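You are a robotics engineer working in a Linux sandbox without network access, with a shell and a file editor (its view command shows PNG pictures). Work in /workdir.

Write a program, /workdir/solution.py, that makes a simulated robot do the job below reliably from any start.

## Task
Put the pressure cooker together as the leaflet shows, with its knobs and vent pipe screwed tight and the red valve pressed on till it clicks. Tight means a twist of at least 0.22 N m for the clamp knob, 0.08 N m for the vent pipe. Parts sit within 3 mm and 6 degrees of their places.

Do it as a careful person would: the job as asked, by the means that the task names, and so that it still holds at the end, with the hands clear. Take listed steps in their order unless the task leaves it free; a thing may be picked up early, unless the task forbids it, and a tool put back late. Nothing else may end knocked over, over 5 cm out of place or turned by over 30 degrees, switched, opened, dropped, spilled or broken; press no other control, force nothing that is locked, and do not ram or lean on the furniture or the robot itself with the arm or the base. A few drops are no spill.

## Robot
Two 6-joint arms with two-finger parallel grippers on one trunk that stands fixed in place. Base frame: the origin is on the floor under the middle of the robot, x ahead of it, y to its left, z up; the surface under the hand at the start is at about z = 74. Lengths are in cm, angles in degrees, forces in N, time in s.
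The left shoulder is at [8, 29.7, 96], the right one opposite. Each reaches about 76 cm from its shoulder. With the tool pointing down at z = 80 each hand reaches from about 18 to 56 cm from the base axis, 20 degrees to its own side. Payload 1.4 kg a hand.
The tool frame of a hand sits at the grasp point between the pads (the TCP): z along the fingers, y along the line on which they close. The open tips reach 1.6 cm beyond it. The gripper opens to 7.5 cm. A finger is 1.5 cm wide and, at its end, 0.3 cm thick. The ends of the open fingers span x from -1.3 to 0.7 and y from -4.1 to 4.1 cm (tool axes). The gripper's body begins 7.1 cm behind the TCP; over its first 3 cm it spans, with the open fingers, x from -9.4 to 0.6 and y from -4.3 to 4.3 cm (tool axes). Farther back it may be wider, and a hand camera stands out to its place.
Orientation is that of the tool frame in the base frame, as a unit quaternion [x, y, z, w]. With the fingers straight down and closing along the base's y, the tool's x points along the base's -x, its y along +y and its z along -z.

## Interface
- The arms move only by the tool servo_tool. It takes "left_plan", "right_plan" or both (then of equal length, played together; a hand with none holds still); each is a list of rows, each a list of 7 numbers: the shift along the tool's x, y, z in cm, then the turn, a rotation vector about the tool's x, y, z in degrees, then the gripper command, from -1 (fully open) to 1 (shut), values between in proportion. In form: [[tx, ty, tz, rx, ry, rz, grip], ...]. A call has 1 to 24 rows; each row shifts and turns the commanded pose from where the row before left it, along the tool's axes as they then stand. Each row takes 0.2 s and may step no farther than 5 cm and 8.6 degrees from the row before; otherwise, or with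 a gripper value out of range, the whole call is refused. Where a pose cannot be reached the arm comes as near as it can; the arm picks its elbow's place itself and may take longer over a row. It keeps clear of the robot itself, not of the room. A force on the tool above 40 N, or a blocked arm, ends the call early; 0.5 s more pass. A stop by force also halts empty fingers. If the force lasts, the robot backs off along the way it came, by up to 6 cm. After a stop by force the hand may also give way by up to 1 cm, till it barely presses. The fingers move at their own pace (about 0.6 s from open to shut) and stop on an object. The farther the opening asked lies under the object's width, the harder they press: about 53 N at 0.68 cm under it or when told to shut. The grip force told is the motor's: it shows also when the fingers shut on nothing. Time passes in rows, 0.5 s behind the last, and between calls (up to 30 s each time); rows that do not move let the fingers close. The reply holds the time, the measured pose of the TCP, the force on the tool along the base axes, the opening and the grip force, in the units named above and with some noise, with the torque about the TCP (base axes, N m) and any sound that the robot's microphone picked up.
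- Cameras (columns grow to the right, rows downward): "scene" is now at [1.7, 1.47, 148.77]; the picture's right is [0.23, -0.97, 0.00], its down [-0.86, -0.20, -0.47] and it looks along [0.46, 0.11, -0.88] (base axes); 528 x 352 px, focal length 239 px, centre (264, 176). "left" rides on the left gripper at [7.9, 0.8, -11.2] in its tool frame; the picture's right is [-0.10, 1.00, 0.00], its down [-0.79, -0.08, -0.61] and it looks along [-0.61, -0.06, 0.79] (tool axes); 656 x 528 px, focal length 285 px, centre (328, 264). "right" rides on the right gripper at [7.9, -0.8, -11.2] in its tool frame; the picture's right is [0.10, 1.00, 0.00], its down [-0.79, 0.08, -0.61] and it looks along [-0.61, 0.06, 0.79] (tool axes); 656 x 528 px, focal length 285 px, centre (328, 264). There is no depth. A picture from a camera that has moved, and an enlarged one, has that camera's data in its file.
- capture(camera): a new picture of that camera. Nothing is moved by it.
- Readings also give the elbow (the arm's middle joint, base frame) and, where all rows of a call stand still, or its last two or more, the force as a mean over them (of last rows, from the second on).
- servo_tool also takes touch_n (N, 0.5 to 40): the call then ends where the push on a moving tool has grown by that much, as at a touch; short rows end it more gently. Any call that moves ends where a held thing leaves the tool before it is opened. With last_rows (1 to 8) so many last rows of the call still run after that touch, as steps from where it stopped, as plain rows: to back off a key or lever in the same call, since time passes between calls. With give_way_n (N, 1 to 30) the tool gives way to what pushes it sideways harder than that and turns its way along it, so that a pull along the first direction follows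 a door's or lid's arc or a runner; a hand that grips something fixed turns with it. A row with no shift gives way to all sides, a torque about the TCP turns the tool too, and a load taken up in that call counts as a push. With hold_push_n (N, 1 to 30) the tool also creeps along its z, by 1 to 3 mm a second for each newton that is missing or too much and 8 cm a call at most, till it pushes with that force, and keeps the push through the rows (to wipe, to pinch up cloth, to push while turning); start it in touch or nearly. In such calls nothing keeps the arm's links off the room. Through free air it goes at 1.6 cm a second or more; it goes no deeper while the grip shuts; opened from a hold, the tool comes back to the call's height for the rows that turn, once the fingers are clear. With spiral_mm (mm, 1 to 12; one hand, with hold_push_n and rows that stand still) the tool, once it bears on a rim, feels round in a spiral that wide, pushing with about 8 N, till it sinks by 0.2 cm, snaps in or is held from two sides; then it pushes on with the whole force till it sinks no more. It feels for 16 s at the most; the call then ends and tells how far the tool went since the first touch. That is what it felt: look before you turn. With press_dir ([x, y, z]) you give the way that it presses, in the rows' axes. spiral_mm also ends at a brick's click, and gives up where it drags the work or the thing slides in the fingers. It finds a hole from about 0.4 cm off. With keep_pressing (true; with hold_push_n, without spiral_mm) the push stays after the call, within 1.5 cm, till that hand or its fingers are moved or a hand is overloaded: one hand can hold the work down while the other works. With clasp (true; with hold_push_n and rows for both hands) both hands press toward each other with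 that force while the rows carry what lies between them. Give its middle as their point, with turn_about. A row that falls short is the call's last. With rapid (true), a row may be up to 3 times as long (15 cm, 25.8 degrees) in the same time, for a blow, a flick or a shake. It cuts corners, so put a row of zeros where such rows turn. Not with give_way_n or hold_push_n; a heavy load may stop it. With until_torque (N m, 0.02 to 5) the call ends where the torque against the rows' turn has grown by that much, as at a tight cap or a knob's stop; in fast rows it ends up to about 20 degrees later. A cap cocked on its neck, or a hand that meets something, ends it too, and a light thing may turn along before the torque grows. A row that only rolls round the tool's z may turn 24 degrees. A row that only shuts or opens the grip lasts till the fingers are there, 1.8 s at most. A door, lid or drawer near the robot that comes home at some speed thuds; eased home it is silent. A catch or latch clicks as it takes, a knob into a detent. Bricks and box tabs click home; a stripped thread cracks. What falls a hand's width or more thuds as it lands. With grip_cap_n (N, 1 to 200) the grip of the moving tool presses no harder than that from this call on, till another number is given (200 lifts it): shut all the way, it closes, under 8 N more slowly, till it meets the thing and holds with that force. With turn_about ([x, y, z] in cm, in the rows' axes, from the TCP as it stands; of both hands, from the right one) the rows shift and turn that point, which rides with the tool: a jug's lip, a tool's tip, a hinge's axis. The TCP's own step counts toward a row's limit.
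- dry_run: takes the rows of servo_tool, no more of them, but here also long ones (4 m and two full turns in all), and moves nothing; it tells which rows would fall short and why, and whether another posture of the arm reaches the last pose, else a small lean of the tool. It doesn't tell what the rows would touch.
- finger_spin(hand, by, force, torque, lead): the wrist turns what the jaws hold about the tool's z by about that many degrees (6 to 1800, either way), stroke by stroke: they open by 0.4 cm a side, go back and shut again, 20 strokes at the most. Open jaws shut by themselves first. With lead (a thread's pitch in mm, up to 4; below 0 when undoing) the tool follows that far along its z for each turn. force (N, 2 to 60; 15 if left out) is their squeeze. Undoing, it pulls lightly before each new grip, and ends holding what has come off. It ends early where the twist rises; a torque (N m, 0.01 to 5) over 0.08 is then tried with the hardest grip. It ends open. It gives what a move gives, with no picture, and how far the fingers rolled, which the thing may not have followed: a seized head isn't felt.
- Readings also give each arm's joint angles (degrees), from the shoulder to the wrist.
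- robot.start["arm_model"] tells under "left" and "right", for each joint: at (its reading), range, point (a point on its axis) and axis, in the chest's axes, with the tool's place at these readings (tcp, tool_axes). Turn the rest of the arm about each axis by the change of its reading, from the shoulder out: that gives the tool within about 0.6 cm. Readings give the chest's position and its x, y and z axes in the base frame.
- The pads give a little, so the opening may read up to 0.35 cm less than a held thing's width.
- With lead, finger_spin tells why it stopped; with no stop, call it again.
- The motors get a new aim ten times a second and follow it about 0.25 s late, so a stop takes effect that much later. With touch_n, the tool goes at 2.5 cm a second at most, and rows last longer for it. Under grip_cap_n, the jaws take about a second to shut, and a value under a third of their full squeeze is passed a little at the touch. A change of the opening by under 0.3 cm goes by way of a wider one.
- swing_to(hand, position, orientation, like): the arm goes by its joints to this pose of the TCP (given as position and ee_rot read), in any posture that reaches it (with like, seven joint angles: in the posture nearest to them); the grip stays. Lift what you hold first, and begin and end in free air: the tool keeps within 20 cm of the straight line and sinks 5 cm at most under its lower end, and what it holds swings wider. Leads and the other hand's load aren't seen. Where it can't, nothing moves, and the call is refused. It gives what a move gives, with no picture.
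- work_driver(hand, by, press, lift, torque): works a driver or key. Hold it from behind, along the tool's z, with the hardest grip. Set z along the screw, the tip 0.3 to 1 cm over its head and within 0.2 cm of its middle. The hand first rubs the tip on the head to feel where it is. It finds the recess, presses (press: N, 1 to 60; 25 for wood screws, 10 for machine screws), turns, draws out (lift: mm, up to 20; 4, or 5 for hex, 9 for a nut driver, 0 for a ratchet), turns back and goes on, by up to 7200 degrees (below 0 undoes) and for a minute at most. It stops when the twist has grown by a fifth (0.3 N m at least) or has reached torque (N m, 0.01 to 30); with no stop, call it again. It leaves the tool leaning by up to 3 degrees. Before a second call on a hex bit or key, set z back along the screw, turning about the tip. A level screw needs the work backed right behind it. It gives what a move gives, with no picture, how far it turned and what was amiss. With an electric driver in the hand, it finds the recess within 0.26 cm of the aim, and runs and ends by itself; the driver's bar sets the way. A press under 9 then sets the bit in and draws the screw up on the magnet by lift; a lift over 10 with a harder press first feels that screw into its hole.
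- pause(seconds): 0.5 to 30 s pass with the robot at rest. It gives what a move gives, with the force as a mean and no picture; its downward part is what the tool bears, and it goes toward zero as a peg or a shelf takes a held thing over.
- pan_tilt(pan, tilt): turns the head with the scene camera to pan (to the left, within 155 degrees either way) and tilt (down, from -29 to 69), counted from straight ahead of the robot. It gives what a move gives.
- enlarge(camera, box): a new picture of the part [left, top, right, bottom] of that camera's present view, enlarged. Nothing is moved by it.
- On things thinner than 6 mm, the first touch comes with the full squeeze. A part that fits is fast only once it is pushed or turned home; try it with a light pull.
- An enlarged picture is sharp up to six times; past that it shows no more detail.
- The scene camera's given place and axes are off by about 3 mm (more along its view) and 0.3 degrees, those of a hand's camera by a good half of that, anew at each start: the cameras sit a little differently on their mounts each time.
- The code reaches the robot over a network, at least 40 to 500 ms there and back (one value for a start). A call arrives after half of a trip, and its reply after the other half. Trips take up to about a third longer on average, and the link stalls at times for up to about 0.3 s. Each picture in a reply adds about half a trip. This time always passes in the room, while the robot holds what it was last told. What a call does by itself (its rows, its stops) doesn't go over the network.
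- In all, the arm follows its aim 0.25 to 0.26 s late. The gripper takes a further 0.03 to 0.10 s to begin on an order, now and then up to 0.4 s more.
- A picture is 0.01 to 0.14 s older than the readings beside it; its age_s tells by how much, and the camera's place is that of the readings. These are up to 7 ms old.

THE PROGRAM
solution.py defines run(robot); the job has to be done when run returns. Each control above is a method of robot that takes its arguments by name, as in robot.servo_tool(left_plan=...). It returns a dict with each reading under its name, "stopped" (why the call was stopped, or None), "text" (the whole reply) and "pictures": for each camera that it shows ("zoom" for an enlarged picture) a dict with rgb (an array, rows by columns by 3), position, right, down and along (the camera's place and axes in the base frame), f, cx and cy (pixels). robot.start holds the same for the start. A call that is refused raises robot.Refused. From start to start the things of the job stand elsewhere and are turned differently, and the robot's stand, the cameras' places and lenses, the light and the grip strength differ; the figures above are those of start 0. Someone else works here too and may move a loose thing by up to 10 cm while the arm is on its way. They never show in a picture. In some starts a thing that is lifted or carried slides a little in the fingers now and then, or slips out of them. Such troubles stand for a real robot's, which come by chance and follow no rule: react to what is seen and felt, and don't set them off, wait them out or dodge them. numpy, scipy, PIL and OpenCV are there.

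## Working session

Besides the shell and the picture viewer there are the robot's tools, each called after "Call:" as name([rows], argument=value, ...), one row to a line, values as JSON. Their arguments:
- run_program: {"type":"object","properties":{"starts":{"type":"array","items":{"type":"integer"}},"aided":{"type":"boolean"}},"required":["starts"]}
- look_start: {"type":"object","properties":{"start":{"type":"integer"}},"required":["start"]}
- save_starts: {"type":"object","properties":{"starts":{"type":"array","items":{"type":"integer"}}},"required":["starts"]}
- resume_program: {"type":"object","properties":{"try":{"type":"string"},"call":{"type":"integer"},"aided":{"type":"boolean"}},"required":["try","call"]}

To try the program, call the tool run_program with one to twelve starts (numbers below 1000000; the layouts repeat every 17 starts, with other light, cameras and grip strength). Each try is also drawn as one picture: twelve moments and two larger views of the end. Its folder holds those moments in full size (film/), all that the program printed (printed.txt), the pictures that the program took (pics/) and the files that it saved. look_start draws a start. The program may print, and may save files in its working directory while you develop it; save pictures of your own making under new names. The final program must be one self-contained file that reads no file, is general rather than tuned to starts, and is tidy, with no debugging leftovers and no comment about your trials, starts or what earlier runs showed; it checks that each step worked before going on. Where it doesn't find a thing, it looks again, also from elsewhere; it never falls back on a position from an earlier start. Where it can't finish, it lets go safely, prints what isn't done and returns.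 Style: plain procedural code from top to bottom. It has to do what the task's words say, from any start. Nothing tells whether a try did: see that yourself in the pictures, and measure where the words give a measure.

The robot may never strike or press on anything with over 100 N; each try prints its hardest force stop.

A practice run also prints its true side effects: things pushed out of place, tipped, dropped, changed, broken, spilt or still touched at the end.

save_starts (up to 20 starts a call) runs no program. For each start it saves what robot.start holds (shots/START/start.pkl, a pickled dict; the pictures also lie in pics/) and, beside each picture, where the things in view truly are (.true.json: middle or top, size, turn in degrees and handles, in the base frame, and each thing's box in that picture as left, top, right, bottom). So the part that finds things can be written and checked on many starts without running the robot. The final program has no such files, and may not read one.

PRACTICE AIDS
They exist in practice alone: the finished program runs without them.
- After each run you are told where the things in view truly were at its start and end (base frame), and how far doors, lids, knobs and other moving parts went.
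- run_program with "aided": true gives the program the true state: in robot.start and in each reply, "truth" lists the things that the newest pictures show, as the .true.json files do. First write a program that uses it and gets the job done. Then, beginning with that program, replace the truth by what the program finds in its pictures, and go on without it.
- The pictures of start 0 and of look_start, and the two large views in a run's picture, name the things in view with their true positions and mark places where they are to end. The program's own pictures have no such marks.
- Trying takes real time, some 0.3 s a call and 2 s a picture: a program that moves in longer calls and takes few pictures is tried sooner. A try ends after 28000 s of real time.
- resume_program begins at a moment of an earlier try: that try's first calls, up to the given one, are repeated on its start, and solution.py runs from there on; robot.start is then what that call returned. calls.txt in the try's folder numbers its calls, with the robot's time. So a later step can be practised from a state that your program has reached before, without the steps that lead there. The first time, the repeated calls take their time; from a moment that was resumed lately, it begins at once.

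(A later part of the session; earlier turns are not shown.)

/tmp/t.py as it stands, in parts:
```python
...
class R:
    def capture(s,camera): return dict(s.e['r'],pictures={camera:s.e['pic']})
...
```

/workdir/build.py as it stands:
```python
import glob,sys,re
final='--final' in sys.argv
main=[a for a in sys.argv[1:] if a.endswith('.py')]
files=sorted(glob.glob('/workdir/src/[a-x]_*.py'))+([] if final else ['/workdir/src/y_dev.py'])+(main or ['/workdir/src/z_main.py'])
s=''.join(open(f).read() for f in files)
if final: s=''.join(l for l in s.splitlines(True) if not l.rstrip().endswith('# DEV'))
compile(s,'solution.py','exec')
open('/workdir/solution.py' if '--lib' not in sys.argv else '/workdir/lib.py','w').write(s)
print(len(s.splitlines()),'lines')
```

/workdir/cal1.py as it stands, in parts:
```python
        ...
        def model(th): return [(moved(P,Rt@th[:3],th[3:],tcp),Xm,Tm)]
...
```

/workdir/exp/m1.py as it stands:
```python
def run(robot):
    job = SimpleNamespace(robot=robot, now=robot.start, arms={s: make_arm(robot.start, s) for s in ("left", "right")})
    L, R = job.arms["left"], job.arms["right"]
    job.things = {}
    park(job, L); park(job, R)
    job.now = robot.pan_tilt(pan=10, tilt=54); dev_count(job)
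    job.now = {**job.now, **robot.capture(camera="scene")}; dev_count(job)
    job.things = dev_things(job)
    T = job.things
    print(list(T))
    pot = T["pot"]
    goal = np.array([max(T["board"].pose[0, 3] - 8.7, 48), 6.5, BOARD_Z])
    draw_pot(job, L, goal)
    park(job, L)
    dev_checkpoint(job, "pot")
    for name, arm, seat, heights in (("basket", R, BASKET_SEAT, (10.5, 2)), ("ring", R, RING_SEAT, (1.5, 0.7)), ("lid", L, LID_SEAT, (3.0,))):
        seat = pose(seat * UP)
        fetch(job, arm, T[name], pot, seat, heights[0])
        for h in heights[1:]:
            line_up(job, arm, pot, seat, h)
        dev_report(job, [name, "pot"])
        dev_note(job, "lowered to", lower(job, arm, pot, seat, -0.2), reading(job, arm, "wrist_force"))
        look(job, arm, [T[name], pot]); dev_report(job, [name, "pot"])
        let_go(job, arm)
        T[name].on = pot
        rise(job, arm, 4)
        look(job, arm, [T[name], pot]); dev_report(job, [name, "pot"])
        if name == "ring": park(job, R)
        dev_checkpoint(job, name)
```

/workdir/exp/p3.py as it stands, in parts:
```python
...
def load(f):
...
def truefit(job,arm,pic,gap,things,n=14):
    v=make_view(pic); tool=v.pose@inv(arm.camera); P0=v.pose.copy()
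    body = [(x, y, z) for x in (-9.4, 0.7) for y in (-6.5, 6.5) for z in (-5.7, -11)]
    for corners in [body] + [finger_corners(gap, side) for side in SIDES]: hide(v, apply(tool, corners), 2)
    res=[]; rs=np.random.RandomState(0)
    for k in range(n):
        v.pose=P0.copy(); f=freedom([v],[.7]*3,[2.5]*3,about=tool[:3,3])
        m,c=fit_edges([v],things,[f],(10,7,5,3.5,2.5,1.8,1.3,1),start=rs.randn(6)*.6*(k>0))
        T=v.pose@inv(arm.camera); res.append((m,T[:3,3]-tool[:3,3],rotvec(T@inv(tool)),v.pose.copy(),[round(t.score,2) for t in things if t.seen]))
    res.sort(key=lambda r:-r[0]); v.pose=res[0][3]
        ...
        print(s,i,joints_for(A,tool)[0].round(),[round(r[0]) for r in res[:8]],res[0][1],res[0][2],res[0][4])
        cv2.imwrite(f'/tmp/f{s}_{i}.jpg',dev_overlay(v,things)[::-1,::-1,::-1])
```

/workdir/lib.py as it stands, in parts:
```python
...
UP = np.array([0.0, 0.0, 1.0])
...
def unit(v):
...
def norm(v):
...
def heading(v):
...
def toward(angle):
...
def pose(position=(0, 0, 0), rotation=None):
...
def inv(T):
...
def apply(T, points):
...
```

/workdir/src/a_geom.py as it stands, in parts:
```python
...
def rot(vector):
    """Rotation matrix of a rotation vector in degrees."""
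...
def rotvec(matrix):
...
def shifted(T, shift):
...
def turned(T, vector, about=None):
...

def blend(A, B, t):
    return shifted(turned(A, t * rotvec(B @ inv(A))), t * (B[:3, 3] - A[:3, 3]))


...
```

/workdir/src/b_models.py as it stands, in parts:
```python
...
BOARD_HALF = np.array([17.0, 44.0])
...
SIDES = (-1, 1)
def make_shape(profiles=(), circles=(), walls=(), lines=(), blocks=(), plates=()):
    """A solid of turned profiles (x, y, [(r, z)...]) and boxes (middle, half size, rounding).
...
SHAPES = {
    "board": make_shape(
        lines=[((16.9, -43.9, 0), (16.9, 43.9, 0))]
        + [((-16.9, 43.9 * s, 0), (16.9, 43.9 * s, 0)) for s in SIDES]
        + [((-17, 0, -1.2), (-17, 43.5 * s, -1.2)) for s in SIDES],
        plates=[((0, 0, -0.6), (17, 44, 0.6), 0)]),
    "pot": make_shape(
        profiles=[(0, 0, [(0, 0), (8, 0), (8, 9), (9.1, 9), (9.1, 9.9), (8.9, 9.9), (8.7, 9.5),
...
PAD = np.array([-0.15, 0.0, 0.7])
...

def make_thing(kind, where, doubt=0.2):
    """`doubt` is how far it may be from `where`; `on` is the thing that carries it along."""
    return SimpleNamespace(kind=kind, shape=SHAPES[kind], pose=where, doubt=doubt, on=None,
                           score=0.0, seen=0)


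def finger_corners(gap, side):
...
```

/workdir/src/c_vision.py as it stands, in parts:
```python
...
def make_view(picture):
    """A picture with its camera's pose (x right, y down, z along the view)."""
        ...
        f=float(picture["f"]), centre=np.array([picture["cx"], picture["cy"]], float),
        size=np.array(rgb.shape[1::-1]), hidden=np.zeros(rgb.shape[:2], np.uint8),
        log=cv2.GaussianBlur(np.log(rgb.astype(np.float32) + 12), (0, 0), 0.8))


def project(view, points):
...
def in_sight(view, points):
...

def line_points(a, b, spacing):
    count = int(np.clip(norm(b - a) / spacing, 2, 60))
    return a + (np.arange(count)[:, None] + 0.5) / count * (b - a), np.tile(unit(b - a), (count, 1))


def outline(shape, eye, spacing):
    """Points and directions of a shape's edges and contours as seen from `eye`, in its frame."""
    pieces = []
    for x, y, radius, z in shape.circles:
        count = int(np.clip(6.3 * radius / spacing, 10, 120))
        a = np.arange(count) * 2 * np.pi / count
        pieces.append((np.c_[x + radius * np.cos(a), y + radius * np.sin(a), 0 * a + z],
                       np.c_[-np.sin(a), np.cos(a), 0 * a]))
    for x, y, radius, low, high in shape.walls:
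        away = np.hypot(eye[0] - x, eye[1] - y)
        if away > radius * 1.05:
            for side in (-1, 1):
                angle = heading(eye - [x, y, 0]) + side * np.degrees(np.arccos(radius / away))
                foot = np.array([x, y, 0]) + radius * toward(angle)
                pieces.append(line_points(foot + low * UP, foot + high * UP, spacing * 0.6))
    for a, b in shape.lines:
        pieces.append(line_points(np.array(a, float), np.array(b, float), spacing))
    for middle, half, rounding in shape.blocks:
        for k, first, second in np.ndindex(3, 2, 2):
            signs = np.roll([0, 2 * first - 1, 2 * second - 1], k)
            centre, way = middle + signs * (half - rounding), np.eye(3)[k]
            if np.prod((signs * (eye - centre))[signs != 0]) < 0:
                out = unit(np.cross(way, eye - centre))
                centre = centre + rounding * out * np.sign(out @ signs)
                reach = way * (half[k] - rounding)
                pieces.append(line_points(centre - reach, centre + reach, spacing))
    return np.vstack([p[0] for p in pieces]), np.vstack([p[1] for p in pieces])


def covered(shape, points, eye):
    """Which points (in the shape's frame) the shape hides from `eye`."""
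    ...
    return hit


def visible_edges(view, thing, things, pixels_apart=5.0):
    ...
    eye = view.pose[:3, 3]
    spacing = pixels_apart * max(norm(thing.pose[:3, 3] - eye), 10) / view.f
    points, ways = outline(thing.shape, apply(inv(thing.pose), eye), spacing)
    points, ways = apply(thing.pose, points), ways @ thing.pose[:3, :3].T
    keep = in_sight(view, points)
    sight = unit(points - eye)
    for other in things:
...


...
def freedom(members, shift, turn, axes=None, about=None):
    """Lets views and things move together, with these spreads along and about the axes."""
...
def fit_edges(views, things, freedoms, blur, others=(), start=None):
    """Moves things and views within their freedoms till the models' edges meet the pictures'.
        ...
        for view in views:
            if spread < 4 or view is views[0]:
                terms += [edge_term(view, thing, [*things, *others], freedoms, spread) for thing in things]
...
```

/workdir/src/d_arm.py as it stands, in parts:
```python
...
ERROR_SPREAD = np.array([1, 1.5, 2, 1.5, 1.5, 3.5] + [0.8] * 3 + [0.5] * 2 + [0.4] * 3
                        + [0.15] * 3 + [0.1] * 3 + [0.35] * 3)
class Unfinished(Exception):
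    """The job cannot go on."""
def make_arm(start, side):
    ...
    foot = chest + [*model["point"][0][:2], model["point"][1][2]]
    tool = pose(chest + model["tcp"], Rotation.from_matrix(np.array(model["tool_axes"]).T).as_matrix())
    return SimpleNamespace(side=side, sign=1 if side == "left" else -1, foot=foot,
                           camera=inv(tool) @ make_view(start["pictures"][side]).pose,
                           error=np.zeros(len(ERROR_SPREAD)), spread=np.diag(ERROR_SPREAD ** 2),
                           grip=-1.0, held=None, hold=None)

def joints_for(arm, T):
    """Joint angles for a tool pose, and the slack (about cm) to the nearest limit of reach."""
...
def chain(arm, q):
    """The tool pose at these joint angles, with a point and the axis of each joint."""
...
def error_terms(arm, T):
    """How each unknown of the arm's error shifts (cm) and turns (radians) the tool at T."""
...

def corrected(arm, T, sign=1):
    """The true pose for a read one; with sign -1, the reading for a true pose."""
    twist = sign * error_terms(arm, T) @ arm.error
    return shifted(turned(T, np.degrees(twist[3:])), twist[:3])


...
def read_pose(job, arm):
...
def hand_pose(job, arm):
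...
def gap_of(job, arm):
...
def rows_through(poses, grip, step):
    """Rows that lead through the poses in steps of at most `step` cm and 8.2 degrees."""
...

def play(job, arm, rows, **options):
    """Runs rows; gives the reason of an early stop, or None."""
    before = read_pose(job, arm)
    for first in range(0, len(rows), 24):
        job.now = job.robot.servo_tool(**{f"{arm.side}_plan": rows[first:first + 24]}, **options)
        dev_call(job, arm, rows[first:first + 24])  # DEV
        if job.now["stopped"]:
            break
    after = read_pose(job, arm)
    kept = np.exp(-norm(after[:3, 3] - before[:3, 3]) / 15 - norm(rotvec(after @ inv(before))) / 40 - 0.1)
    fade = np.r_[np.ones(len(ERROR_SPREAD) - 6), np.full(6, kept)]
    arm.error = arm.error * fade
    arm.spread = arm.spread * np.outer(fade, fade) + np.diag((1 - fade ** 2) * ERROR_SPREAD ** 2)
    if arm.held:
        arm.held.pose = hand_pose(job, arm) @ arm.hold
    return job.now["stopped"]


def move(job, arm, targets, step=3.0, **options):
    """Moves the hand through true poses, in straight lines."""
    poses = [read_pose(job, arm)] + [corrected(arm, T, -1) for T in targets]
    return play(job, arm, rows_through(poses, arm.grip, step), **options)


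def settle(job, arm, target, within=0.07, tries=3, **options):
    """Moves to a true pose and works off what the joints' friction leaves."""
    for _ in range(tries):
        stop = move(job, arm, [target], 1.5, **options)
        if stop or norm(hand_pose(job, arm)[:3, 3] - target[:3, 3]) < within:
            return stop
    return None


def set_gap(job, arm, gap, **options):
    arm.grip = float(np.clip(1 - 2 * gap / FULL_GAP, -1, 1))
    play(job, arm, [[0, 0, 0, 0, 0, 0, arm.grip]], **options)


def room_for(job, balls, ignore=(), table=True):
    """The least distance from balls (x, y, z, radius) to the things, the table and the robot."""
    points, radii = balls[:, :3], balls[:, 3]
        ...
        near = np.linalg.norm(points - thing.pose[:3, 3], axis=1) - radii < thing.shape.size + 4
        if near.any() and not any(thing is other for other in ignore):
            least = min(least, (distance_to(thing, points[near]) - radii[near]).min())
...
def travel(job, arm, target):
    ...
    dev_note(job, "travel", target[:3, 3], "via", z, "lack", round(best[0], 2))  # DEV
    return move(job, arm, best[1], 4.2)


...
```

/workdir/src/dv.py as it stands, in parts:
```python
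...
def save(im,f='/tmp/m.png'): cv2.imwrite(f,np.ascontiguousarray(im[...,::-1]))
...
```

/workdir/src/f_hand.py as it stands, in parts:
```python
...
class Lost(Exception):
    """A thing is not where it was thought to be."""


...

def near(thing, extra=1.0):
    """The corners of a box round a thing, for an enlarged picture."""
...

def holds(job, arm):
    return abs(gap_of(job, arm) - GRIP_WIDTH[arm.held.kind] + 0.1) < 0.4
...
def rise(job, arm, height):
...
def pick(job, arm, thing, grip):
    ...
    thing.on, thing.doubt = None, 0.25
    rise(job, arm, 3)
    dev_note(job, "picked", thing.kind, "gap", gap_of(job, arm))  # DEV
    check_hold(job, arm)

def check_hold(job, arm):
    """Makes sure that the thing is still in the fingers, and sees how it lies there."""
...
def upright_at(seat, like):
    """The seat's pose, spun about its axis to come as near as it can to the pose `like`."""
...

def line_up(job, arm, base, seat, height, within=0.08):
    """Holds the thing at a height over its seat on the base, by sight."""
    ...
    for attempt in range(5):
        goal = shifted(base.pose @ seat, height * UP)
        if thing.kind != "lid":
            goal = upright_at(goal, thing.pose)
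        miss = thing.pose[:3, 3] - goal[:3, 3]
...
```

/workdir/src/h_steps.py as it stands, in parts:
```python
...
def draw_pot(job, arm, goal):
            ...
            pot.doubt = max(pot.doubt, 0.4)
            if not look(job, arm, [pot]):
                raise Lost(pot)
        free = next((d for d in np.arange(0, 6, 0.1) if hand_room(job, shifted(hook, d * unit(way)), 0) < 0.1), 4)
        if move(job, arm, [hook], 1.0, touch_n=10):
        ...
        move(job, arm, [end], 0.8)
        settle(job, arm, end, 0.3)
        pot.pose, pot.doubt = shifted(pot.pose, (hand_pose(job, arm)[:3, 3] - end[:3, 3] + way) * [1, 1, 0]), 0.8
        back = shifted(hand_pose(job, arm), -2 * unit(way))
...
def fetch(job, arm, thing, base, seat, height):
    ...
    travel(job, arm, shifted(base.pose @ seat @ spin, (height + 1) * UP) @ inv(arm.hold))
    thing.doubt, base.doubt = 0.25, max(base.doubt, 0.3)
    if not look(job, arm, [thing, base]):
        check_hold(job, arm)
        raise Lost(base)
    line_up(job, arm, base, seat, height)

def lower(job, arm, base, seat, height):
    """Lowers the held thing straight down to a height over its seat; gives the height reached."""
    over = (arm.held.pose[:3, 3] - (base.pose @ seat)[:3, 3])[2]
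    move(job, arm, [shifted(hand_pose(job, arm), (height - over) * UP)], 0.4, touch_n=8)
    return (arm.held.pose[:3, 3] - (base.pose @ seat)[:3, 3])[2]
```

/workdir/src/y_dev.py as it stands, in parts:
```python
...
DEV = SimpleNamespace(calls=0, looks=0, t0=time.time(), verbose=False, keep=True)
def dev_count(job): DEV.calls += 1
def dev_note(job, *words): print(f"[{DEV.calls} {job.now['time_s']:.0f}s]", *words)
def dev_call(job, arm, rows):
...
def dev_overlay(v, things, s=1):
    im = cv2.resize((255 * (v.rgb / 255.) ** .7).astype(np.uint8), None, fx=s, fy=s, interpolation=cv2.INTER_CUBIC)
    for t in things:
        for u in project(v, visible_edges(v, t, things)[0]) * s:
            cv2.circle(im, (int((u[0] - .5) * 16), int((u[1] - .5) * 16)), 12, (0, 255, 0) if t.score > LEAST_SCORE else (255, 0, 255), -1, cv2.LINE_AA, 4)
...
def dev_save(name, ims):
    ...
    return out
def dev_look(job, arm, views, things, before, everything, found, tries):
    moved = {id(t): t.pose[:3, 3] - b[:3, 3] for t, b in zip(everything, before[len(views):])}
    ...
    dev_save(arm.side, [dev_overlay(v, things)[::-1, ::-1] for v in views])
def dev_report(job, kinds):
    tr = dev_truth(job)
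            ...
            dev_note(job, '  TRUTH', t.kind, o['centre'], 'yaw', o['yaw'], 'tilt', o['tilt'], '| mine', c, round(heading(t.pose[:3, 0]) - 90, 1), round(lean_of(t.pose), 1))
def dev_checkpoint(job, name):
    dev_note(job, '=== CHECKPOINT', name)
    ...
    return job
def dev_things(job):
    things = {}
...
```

View /tmp/m.png

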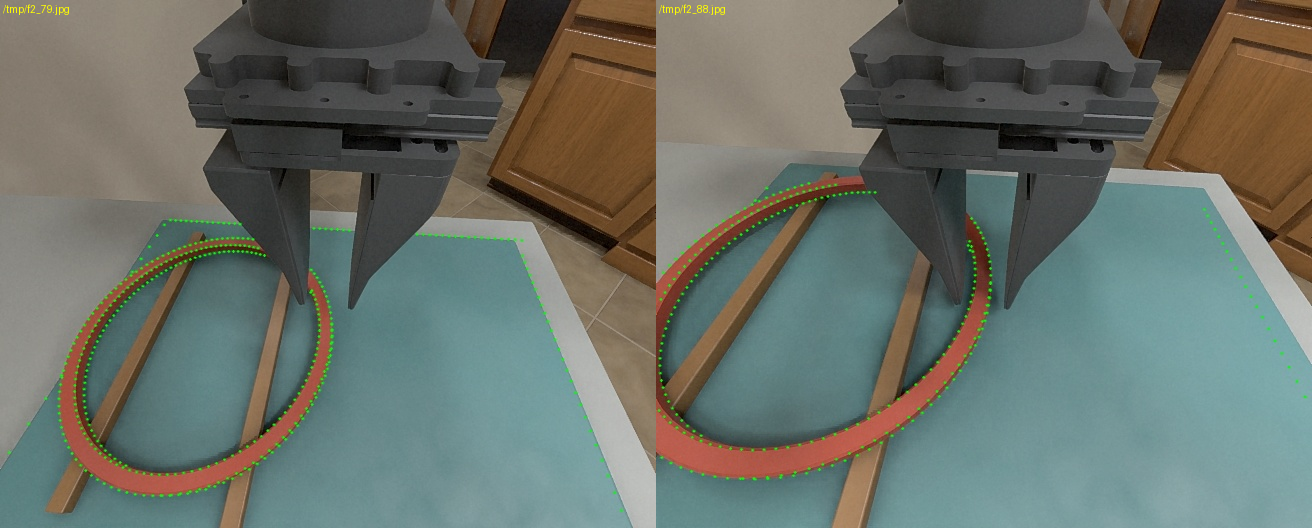

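```bash
cd /workdir && python3 - <<'EOF'
p='/workdir/src/b_models.py'; s=open(p).read()
a=s.index('    "board": make_shape('); b=s.index('    "pot": make_shape(')
s=s[:a]+'    "board": make_shape(blocks=[((0, 0, -0.6), (*BOARD_HALF, 0.6), 0.2)]),\n'+s[b:]
open(p,'w').write(s)
p='/workdir/src/c_vision.py'; s=open(p).read()
a=s.index('def line_points'); b=s.index('def covered')
s=s[:a]+'''def line_points(a, b, spacing):
    count = int(np.clip(norm(b - a) / spacing, 2, 200))
    return a + (np.arange(count)[:, None] + 0.5) / count * (b - a), np.tile((b - a) / count, (count, 1))


def outline(shape, eye, spacing):
    """A shape's edges and contours as seen from `eye`, in its frame: points, and steps between."""
    pieces = []
    for x, y, radius, z in shape.circles:
        count = int(np.clip(6.3 * radius / spacing, 16, 200))
        a = np.arange(count) * 2 * np.pi / count
        pieces.append((np.c_[x + radius * np.cos(a), y + radius * np.sin(a), 0 * a + z],
                       np.c_[-np.sin(a), np.cos(a), 0 * a] * 2 * np.pi * radius / count))
    for x, y, radius, low, high in shape.walls:
        away = np.hypot(eye[0] - x, eye[1] - y)
        if away > radius * 1.05:
            for side in SIDES:
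                angle = heading(eye - [x, y, 0]) + side * np.degrees(np.arccos(radius / away))
                foot = np.array([x, y, 0]) + radius * toward(angle)
                pieces.append(line_points(foot + low * UP, foot + high * UP, spacing))
    for a, b in shape.lines:
        pieces.append(line_points(np.array(a, float), np.array(b, float), spacing))
    for middle, half, rounding in shape.blocks:
        for k, first, second in np.ndindex(3, 2, 2):
            signs = np.roll([0, 2 * first - 1, 2 * second - 1], k)
            centre, way = middle + signs * (half - rounding), np.eye(3)[k]
            if np.prod((signs * (eye - centre))[signs != 0]) < 0:
                out = unit(np.cross(way, eye - centre))
                centre = centre + rounding * out * np.sign(out @ signs)
                reach = way * (half[k] - rounding)
                pieces.append(line_points(centre - reach, centre + reach, spacing))
    return np.vstack([p[0] for p in pieces]), np.vstack([p[1] for p in pieces])


'''+s[b:]
s=s.replace('''    spacing = pixels_apart * max(norm(thing.pose[:3, 3] - eye), 10) / view.f
    points, ways = outline(thing.shape, apply(inv(thing.pose), eye), spacing)
    points, ways = apply(thing.pose, points), ways @ thing.pose[:3, :3].T
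    keep = in_sight(view, points)
''','''    spacing = 0.6 * pixels_apart * max(norm(thing.pose[:3, 3] - eye), 10) / view.f
    points, steps = outline(thing.shape, apply(inv(thing.pose), eye), spacing)
    points, steps = apply(thing.pose, points), steps @ thing.pose[:3, :3].T
    lengths = np.linalg.norm(project(view, points + steps) - project(view, points), axis=1)
    marks = np.floor(np.cumsum(np.minimum(lengths / pixels_apart, 1)))
    keep = (np.diff(marks, prepend=0) > 0) & in_sight(view, points)
    points, ways, keep = points[keep], unit(steps[keep]), keep[keep]
''')
open(p,'w').write(s)
EOF
python3 build.py --lib; cd exp; sed -i 's/\[round(t.score,2) for t in things if t.seen\]/np.array([t.score for t in things if t.seen])/; s/dev_overlay(v,things)/dev_overlay(v,things,2)/' p3.py; python3 p3.py; cd ..; python3 -c "
from PIL import Image
a=Image.open('/tmp/f2_88.jpg').crop((0,250,800,1056)); b=Image.open('/tmp/f4_73.jpg').crop((0,250,800,1056))
m=Image.new('RGB',(1600,806)); m.paste(a,(0,0)); m.paste(b,(800,0)); m.save('/tmp/m.png')"
```

```text
1053 lines
2 25 [ 14.   4. 134.  -3.  -1.  -0.] [642, 642, 642, 642, 642, 642, 642, 642] [-0.14  0.3   0.6 ] [ 1.16 -1.26 -0.18] [0.84 0.87 0.8  0.76]
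2 29 [ 14.  11. 136. -10.   0.  -1.] [608, 608, 608, 608, 608, 607, 607, 607] [-0.05  0.19  0.6 ] [ 1.08 -1.28 -0.38] [0.83 0.87 0.78 0.65]
2 34 [ 14.  15. 138. -17.  -0.  -1.] [515, 515, 515, 514, 514, 514, 514, 470] [-0.07  0.13  0.61] [ 1.13 -1.41 -0.47] [0.81 0.83 0.81 0.69]
2 79 [-8. 51. 65. 65.  1. 81.] [429, 429, 429, 428, 428, 428, 428, 293] [ 0.04 -0.49  0.01] [ 0.57 -2.04 -1.16] [0.83 0.86]
2 83 [-7. 54. 65. 62.  1. 82.] [418, 418, 418, 417, 417, 417, 417, 417] [ 0.02 -0.36 -0.07] [ 0.67 -1.98 -1.07] [0.81 0.84]
2 88 [-7. 56. 68. 58.  1. 82.] [320, 320, 320, 320, 320, 320, 320, 319] [-0.02 -0.47 -0.1 ] [ 0.63 -1.92 -0.97] [0.8  0.85]
4 25 [ 21.   2. 135.   4.  -1.  -1.] [679, 679, 679, 679, 679, 679, 679, 679] [-0.18 -0.25 -0.67] [-1.5   1.61  0.95] [0.82 0.87 0.82 0.66]
4 28 [ 20.   4. 138.  -4.  -1.  -0.] [659, 659, 659, 658, 658, 658, 658, 658] [-0.12 -0.27 -0.66] [-1.54  1.55  0.93] [0.82 0.85 0.81 0.65]
4 33 [ 21.   9. 139. -11.  -1.  -0.] [572, 571, 571, 571, 571, 570, 570, 570] [-0.12 -0.22 -0.67] [-1.55  1.56  0.99] [0.79 0.84 0.79 0.65]
4 68 [-7. 46. 80. 53.  0. 70.] [417, 417, 417, 417, 417, 417, 416, 416] [-0.01  0.23 -0.06] [0.38 1.61 1.1 ] [0.79 0.87]
4 73 [-7. 48. 83. 48.  0. 70.] [344, 344, 344, 343, 343, 343, 314, 276] [-0.07  0.3  -0.09] [0.38 1.75 1.17] [0.78 0.86]
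4 77 [-7. 45. 81. 53.  0. 70.] [230, 226, 224, 218, 212, 210, 206, 199] [-0.14  0.92 -0.03] [-0.97  1.12  2.16] [0.39 0.77]
```

View /tmp/m.png

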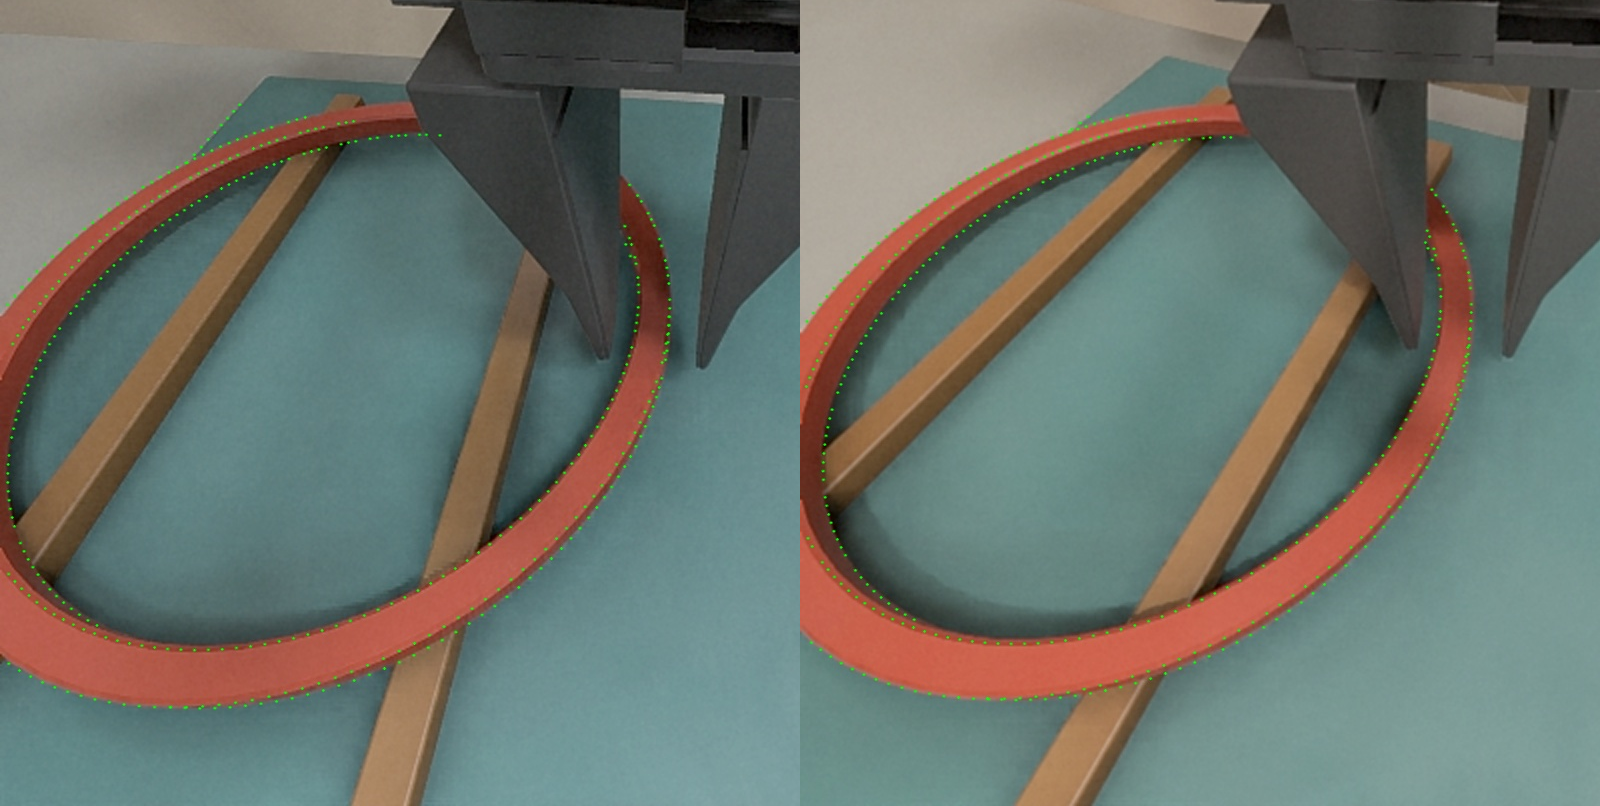

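```bash
cd /workdir && df -h . | tail -1; python3 - <<'EOF'
p='/workdir/src/d_arm.py'; s=open(p).read()
s=s.replace('''                           grip=-1.0, held=None, hold=None)''','''                           aim=tool, droop=np.zeros(6), grip=-1.0, held=None, hold=None)''')
s=s.replace('''    tool = pose(chest + model["tcp"], Rotation.from_matrix(np.array(model["tool_axes"]).T).as_matrix())
''','''    tool = pose(start[f"{side}_position"], Rotation.from_quat(start[f"{side}_ee_rot"]).as_matrix())
''')
s=s.replace('''def corrected(arm, T, sign=1):
    """The true pose for a read one; with sign -1, the reading for a true pose."""
    twist = sign * error_terms(arm, T) @ arm.error
    return shifted(turned(T, np.degrees(twist[3:])), twist[:3])
''','''def corrected(arm, T, sign=1):
    """The true pose for a read one; with sign -1, the reading for a true pose."""
    return twisted(T, sign * error_terms(arm, T) @ arm.error)
''')
a=s.index('def play(job'); b=s.index('def set_gap')
s=s[:a]+'''def play(job, arm, rows, **options):
    """Runs rows and keeps track of the commanded pose; gives the reason of an early stop, or None."""
    before = read_pose(job, arm)
    for first in range(0, len(rows), 24):
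        job.now = job.robot.servo_tool(**{f"{arm.side}_plan": rows[first:first + 24]}, **options)
        dev_call(job, arm, rows[first:first + 24])  # DEV
        for row in rows[first:first + 24]:
            arm.aim = arm.aim @ pose(row[:3], rot(row[3:6]))
        if job.now["stopped"] or "short" in job.now["text"] or "hold_push_n" in options:
            arm.aim = twisted(read_pose(job, arm), arm.droop)
        if job.now["stopped"]:
            break
    change = twist_between(before, read_pose(job, arm))
    kept = np.exp(-norm(change[:3]) / 15 - 1.5 * norm(change[3:]) - 0.1)
    fade = np.r_[np.ones(len(ERROR_SPREAD) - 6), np.full(6, kept)]
    arm.error = arm.error * fade
    arm.spread = arm.spread * np.outer(fade, fade) + np.diag((1 - fade ** 2) * ERROR_SPREAD ** 2)
    if arm.held:
        arm.held.pose = hand_pose(job, arm) @ arm.hold
    return job.now["stopped"]


def move(job, arm, targets, step=3.0, **options):
    """Commands the hand through true poses, in straight lines."""
    poses = [arm.aim] + [twisted(corrected(arm, T, -1), arm.droop) for T in targets]
    return play(job, arm, rows_through(poses, arm.grip, step), **options)


def learn_droop(job, arm):
    """In free air: takes up by how much the soft joints leave the hand off its command."""
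    miss = twist_between(read_pose(job, arm), arm.aim) - arm.droop
    arm.droop = arm.droop + miss * np.interp(norm(miss[:3]), (0.2, 0.6), (0.6, 0.9))


def settle(job, arm, target, within=0.12, tries=4, **options):
    """Moves through free air to a true pose and works off what the joints' friction leaves."""
    for _ in range(tries):
        stop = move(job, arm, [target], 1.5, **options)
        miss = twist_between(hand_pose(job, arm), target)
        if stop or (norm(miss[:2]) < within and abs(miss[2]) < 1.5 * within and norm(miss[3:]) < 0.02):
            return stop
        learn_droop(job, arm)
    return None


'''+s[b:]
s=s.replace('''    return move(job, arm, best[1], 4.2)
''','''    if move(job, arm, best[1], 4.2):
        raise Unfinished("the arm met something on its way")
    learn_droop(job, arm)
''')
s=s.replace('''    return SimpleNamespace(side=side''','''    return SimpleNamespace(side=side''')
open(p,'w').write(s)

p='/workdir/src/a_geom.py'; s=open(p).read()
s=s.replace('''def blend(A, B, t):
    return shifted(turned(A, t * rotvec(B @ inv(A))), t * (B[:3, 3] - A[:3, 3]))
''','''def twisted(T, twist):
    """A pose shifted by the first three numbers and turned by the last three (radians)."""
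    return shifted(turned(T, np.degrees(twist[3:])), twist[:3])


def twist_between(A, B):
    return np.r_[B[:3, 3] - A[:3, 3], np.radians(rotvec(B @ inv(A)))]


def blend(A, B, t):
    return twisted(A, t * twist_between(A, B))
''')
open(p,'w').write(s)

p='/workdir/src/c_vision.py'; s=open(p).read()
s=s.replace("size=np.array(rgb.shape[1::-1]), hidden=np.zeros(rgb.shape[:2], np.uint8),","size=np.array(rgb.shape[1::-1]), hidden=np.zeros(rgb.shape[:2], np.uint8), fine=False,")
s=s.replace("if spread < 4 or view is views[0]:","if spread < 4 or not view.fine:")
open(p,'w').write(s)

p='/workdir/src/b_models.py'; s=open(p).read()
s=s.replace("(7.78,","(7.72,")
open(p,'w').write(s)
EOF
cat > src/e_look.py <<'EOF'


# ---------------------------------------------------------------- looking

SMALL_KINDS = ("knob", "vent", "valve", "weight")
LEAST_SCORE = 0.55


def enlarged(job, camera, view, points, margin=1.15):
    """An enlarged picture of the camera's present view that holds the points."""
    pixels = project(view, points)
    middle = (pixels.min(0) + pixels.max(0)) / 2
    half = view.size * np.clip(margin * (np.ptp(pixels, axis=0) / view.size).max(), 1 / 6, 1) / 2
    middle = np.clip(middle, half, view.size - half)
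    box = [int(round(v)) for v in (*(middle - half), *(middle + half))]
    zoom = make_view(job.robot.enlarge(camera=camera, box=box)["pictures"]["zoom"])
    dev_count(job)  # DEV
    zoom.pose = view.pose.copy()
    return zoom


def hide(view, points, grow=0.0):
    hull = cv2.convexHull(np.clip(project(view, points), -1e4, 1e4).astype(np.int32))
    cv2.fillConvexPoly(view.hidden, hull, 1)
    cv2.polylines(view.hidden, [hull], True, 1, max(1, int(2 * grow)))


def hide_hand(view, tool, gap, grow):
    body = [(x, y, z) for x in (-9.4, 0.7) for y in (-6.5, 6.5) for z in (-5.7, -11)]
    for corners in [body] + [finger_corners(gap, side) for side in SIDES]:
        hide(view, apply(tool, corners), grow)


def hide_arms(job, view):
    """Masks both arms in a view of the scene camera."""
    ball = unit(np.array(list(np.ndindex(3, 3, 3))) - 1.0)
    for arm in job.arms.values():
        tool = hand_pose(job, arm)
        joints = chain(arm, joints_for(arm, tool)[0])[1]
        links = [(joints[1], joints[2], 7), (joints[2], joints[3], 5.5), (joints[3], joints[4], 4.5),
                 (joints[4], apply(tool, (-4.4, 0, -9)), 4),
                 (apply(tool, (0, 0, -13)), apply(tool, (8.6, 0, -12.2)), 3)]
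        for a, b, radius in links:
            hide(view, np.vstack([a + radius * ball, b + radius * ball]))
        hide_hand(view, tool, gap_of(job, arm), 0.003 * view.f)


def scene_view(job, points):
    view = enlarged(job, "scene", job.scene, points)
    hide_arms(job, view)
    return view


def hand_views(job, arm, close_up=None):
    """The hand camera's picture, and an enlarged one of some points, with the hand masked."""
    job.now = {**job.now, **job.robot.capture(camera=arm.side)}
    dev_count(job)  # DEV
    views = [make_view(job.now["pictures"][arm.side])]
    tool = corrected(arm, views[0].pose @ inv(arm.camera))
    views[0].pose = tool @ arm.camera
    if close_up is not None:
        views.append(enlarged(job, arm.side, views[0], close_up))
        views[1].fine = True
    for view in views:
        hide_hand(view, tool, gap_of(job, arm), 0.006 * view.f)
    return views


def around(thing, extra=1.0):
    """The corners of a box round a thing, for an enlarged picture."""
    skin = apply(thing.pose, thing.shape.skin)
    return np.array([np.where(corner, skin.max(0) + extra, skin.min(0) - extra)
                     for corner in np.ndindex(2, 2, 2)])


def riders(job, thing):
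    """A thing and all that is mounted on it."""
    return [thing] + [t for other in job.things.values() if other.on is thing for t in riders(job, other)]


def own_freedom(job, arm, thing):
    """The ways in which a thing may lie otherwise than it is thought to."""
    if arm and thing is arm.held:
        tool = thing.pose @ inv(arm.hold)
        return freedom([thing], np.array([1, 0.3, 1]) * thing.doubt + 0.02,
                       np.array([3, 15, 3]) * thing.doubt + 0.2, tool, apply(tool, PAD))
    loose = thing.on is not None or thing.kind in SMALL_KINDS
    return freedom(riders(job, thing), np.array([1, 1, 0.6 if loose else 0.05]) * thing.doubt,
                   np.array([10 * loose, 10 * loose, 5]) * thing.doubt)


def borne_out(group):
    seen = sum(t.seen for t in group)
    return seen > 15 and sum(t.score * t.seen for t in group) > LEAST_SCORE * seen


def look(job, arm, wanted, close_up=None, overhead=None):
    """Looks from the hand and refines the arm's error and the poses of the wanted things.

    `close_up` and `overhead` are points to take in with an enlarged picture of the hand's camera
    and of the scene camera.  Nothing is changed unless the pictures bear out all the wanted
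    things; tells whether they do.
    """
    own = hand_views(job, arm, close_up)
    views = own + ([] if overhead is None else [scene_view(job, overhead)])
    tool = own[0].pose @ inv(arm.camera)
    if arm.held:
        arm.held.pose = tool @ arm.hold
    everything = list(job.things.values())
    free = wanted + [arm.held] * (arm.held is not None and arm.held not in wanted)
    things = [t for t in everything if t.kind == "board" or any(t in riders(job, f) for f in free)
              or (t.doubt < 0.3 and in_sight(own[0], apply(t.pose, t.shape.skin)).mean() > 0.2)]
    others = [t for t in everything if t not in things]
    terms = error_terms(arm, tool)
    basis = np.linalg.cholesky(terms @ arm.spread @ terms.T + np.diag([1e-4] * 3 + [1e-7] * 3))
    carried = own + [t for t in things if t is arm.held]

    def freedoms():
        return ([SimpleNamespace(members=carried, basis=basis, about=tool[:3, 3])]
                + [own_freedom(job, arm, t) for t in free])

    before = [m.pose for m in views + everything]  # DEV
    found, posterior = best_fit(views, things, others, freedoms, [riders(job, t) for t in wanted])
    dev_look(job, arm, views, things, before, everything, found)  # DEV
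    if not found:
        return False
    true_tool = own[0].pose @ inv(arm.camera)
    gain = arm.spread @ terms.T @ np.linalg.inv(basis @ basis.T)
    arm.error = arm.error + gain @ twist_between(tool, true_tool)
    arm.spread = arm.spread - gain @ basis @ (np.eye(6) - posterior[:6, :6]) @ basis.T @ gain.T
    for thing in wanted:
        thing.doubt = min(thing.doubt, 0.08)
    if arm.held:
        arm.hold = inv(true_tool) @ arm.held.pose
    return True


def best_fit(views, things, others, freedoms, groups, most=8):
    """Fits from several starting points till two agree; keeps the best if it bears out the groups."""
    members = views + things
    before = [m.pose for m in members]
    random = np.random.RandomState(0)
    fits = []
    while len(fits) < most:
        for member, was in zip(members, before):
            member.pose = was
        ways = freedoms()
        start = random.randn(6 * len(ways)) * (len(fits) > 1) * 0.8
        blur = (4, 2.5, 1.8, 1.3) if len(fits) == 1 else (10, 7, 5, 3.5, 2.5, 1.8, 1.3)
        merit, posterior = fit_edges(views, things, ways, blur, others, start)
        fits.append(SimpleNamespace(
            merit=merit, posterior=posterior, found=all(map(borne_out, groups)),
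            poses=[m.pose for m in members], scores=[(t.score, t.seen) for t in things]))
        fits.sort(key=lambda fit: -fit.merit)
        if len(fits) > 1 and fits[0].found and fits[1].merit > 0.985 * fits[0].merit:
            break
    DEV.fit = (len(fits), fits[0].poses)  # DEV
    for member, where in zip(members, fits[0].poses if fits[0].found else before):
        member.pose = where
    for thing, (score, seen) in zip(things, fits[0].scores):
        thing.score, thing.seen = score, seen
    return fits[0].found, fits[0].posterior
EOF
python3 - <<'EOF'
p='/workdir/src/b_models.py'; s=open(p).read()
s=s.replace('''def make_thing(kind, where, doubt=0.2):
    """`doubt` is how far it may be from `where`; `on` is the thing that carries it along."""
    return SimpleNamespace(kind=kind, shape=SHAPES[kind], pose=where, doubt=doubt, on=None,
                           score=0.0, seen=0)
''','''class Thing:
    """A thing in the room: `doubt` is how far it may be from `pose`, `on` what it is mounted on."""

    def __init__(self, kind, where, doubt=0.08):
        self.kind, self.shape, self.pose, self.doubt = kind, SHAPES[kind], where, doubt
        self.on, self.score, self.seen = None, 0.0, 0
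''')
open(p,'w').write(s)
import re,glob
for p in glob.glob('/workdir/src/[a-y]_*.py')+glob.glob('/workdir/exp/*.py'):
    s=open(p).read(); t=s.replace('make_thing(','Thing(').replace('any(thing is other for other in ignore)','thing in ignore').replace("and not thing in ignore","and thing not in ignore")
    if t!=s: open(p,'w').write(t)
p='/workdir/src/f_hand.py'; s=open(p).read()
a=s.index('def near(thing'); b=s.index('def holds')
s=s[:a]+s[b:]
s=s.replace('near(thing','around(thing')
s=s.replace('''    rise(job, arm, 3)
    dev_note''','''    rise(job, arm, 3)
    learn_droop(job, arm)
    dev_note''')
a=s.index('def line_up')
s=s[:a]+'''def line_up(job, arm, base, seat, height, within=0.12):
    """Holds the thing at a height over its seat on the base, by sight."""
    thing = arm.held
    for attempt in range(5):
        goal = shifted(base.pose @ seat, height * UP)
        if thing.kind != "lid":
            goal = upright_at(goal, thing.pose)
        miss = twist_between(goal, thing.pose)
        dev_note(job, "line_up", thing.kind, height, "miss", miss[:3], np.degrees(miss[3:]))  # DEV
        if attempt and norm(miss[:2]) < within and abs(miss[2]) < 0.3 and norm(miss[3:]) < 0.02:
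            return
        settle(job, arm, goal @ inv(arm.hold), within, touch_n=8)
        look_at_work(job, arm, base)


def look_at_work(job, arm, base, doubt=0.1):
    """Sees the held thing and the base that it goes on, from the hand and from above."""
    thing, pot = arm.held, job.things["pot"]
    if not holds(job, arm):
        raise Lost(thing)
    close_up = around(thing, 1.5) if thing.kind in SMALL_KINDS else None
    overhead = np.vstack([apply(pot.pose, pot.shape.skin), apply(thing.pose, thing.shape.skin)])
    for spread in (doubt, 0.5):
        thing.doubt, pot.doubt = max(spread, 0.15), spread
        if look(job, arm, [thing, pot], close_up, overhead):
            return
    check_hold(job, arm)
    raise Lost(pot)
'''
open(p,'w').write(s)
p='/workdir/src/h_steps.py'; s=open(p).read()
s=s.replace('''    thing.doubt, base.doubt = 0.25, max(base.doubt, 0.3)
    if not look(job, arm, [thing, base]):
        check_hold(job, arm)
        raise Lost(base)
''','''    look_at_work(job, arm, base)
''')
s=s.replace('''        if not look(job, arm, [pot]):
            raise Lost(pot)
        dev_report''','''        if not look(job, arm, [pot], overhead=around(pot)):
            raise Lost(pot)
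        dev_report''')
s=s.replace('''        settle(job, arm, end, 0.3)
''','''        move(job, arm, [shifted(end, (end - hand_pose(job, arm))[:3, 3] * [1, 1, 0])], 0.8)
''')
s=s.replace('''    over = (arm.held.pose[:3, 3] - (base.pose @ seat)[:3, 3])[2]
    move(job, arm, [shifted(hand_pose(job, arm), (height - over) * UP)], 0.4, touch_n=8)
''','''    goal = shifted(base.pose @ seat, height * UP)
    move(job, arm, [(goal if arm.held.kind == "lid" else upright_at(goal, arm.held.pose)) @ inv(arm.hold)], 0.4, touch_n=8)
''')
open(p,'w').write(s)
p='/workdir/src/y_dev.py'; s=open(p).read()
a=s.index('def dev_look'); b=s.index('def dev_report')
s=s[:a]+'''def dev_look(job, arm, views, things, before, everything, found):
    tries, poses = DEV.fit
    now = [m.pose for m in views + things]
    for m, p in zip(views + things, poses): m.pose = p
    moved = {id(t): t.pose[:3, 3] - b[:3, 3] for t, b in zip(everything, before[len(views):])}
    T = views[0].pose @ inv(arm.camera); B = before[0] @ inv(arm.camera)
    dev_note(job, 'look', 'OK' if found else 'FAIL', tries, 'hand', T[:3, 3] - B[:3, 3], rotvec(T @ inv(B)), ' '.join(f"{t.kind}:{t.score:.2f}/{t.seen}" + (f"({norm(moved[id(t)]):.2f})" if norm(moved[id(t)]) > .1 else '') for t in things if t.seen))
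    ims = [dev_overlay(v, things, 1)[::-1, ::-1] if v.size[1] > 400 else dev_overlay(v, things, 1.5) for v in views]
    dev_save(arm.side, [np.pad(i, ((0, max(0, 528 - len(i))), (0, 0), (0, 0)))[:528] for i in ims])
    if DEV.keep:
        pickle.dump(([(cv2.imencode('.jpg', v.rgb, [cv2.IMWRITE_JPEG_QUALITY, 97])[1], v.pose, v.f, v.centre, cv2.imencode('.png', v.hidden)[1], v.fine) for v in views], [(t.kind, t.pose, t in things, t is arm.held) for t in everything], job.now.get('truth'), T), open(f'looks/{DEV.calls:04d}.pkl', 'wb'))
    for m, p in zip(views + things, now): m.pose = p
'''+s[b:]
s=s.replace('''    for t in things:
        for u in project''','''    edge = cv2.resize(cv2.morphologyEx(v.hidden, cv2.MORPH_GRADIENT, np.ones((2, 2), np.uint8)), im.shape[1::-1], interpolation=cv2.INTER_NEAREST); im[edge > 0] = (90, 120, 255)
    for t in things:
        for u in project''')
a=s.index('def dev_checkpoint'); b=s.index('def dev_things')
s=s[:a]+'''class DevP(pickle.Pickler):
    def reducer_override(self, o):
        if isinstance(o, Thing): return (SimpleNamespace, (), dict(vars(o), shape=None))
        return NotImplemented
def dev_checkpoint(job, name):
    dev_note(job, '=== CHECKPOINT', name)
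    state = {k: v for k, v in vars(job).items() if k not in ('robot', 'now')}
    with open(f'cp_{name}.pkl', 'wb') as f: DevP(f).dump((DEV.calls, state))
def dev_resume(robot):
    if robot.start['time_s'] < 0.5: return None
    DEV.calls, state = pickle.load(open(open('/workdir/resume.txt').read().strip(), 'rb'))
    job = SimpleNamespace(robot=robot, now=robot.start, **state)
    new = {}
    for n, t in job.things.items():
        new[id(t)] = T = Thing(t.kind, t.pose); vars(T).update({k: v for k, v in vars(t).items() if k != 'shape'}); T._old = t; job.things[n] = T
    for t in job.things.values(): t.on = new.get(id(t.on)); del t._old
    for a in job.arms.values(): a.held = new.get(id(a.held))
    return job
def dev_scene(job):
    job.now = {**job.now, **job.robot.capture(camera="scene")}; dev_count(job)
    job.things = dev_things(job)
    job.scene = make_view(job.now['pictures']['scene'])
    T = list(job.things.values())
    views = [scene_view(job, around(t)) for t in T if t.kind in ('pot', 'ring', 'lid')] + [job.scene]
    fit_edges(views, T, [freedom(views, [.5] * 3, [.4] * 3)], (10, 7, 5, 3.5, 2.5, 1.8, 1.3))
    dev_save('scene', [dev_overlay(v, T) for v in views])
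'''+s[b:]
open(p,'w').write(s)
p='/workdir/exp/m1.py'; s=open(p).read()
s=s.replace('''    job.now = {**job.now, **robot.capture(camera="scene")}; dev_count(job)
    job.things = dev_things(job)
''','''    dev_scene(job)
''')
s=s.replace('''        look(job, arm, [T[name], pot]); dev_report(job, [name, "pot"])
        let_go''','''        look(job, arm, [T[name], pot], overhead=around(pot)); dev_report(job, [name, "pot"])
        let_go''')
s=s.replace('''        look(job, arm, [T[name], pot]); dev_report''','''        look(job, arm, [T[name], pot], overhead=around(pot)); dev_report''')
open(p,'w').write(s)
p='/workdir/src/f_hand.py'; s=open(p).read()
s=s.replace('''    """A thing is not where it was thought to be."""
''','''    """A thing is not where it was thought to be."""
''')
open(p,'w').write(s)
EOF
python3 build.py exp/m1.py
```

```text
/dev/vda        252G  1.9G   80G   3% /
1176 lines
```

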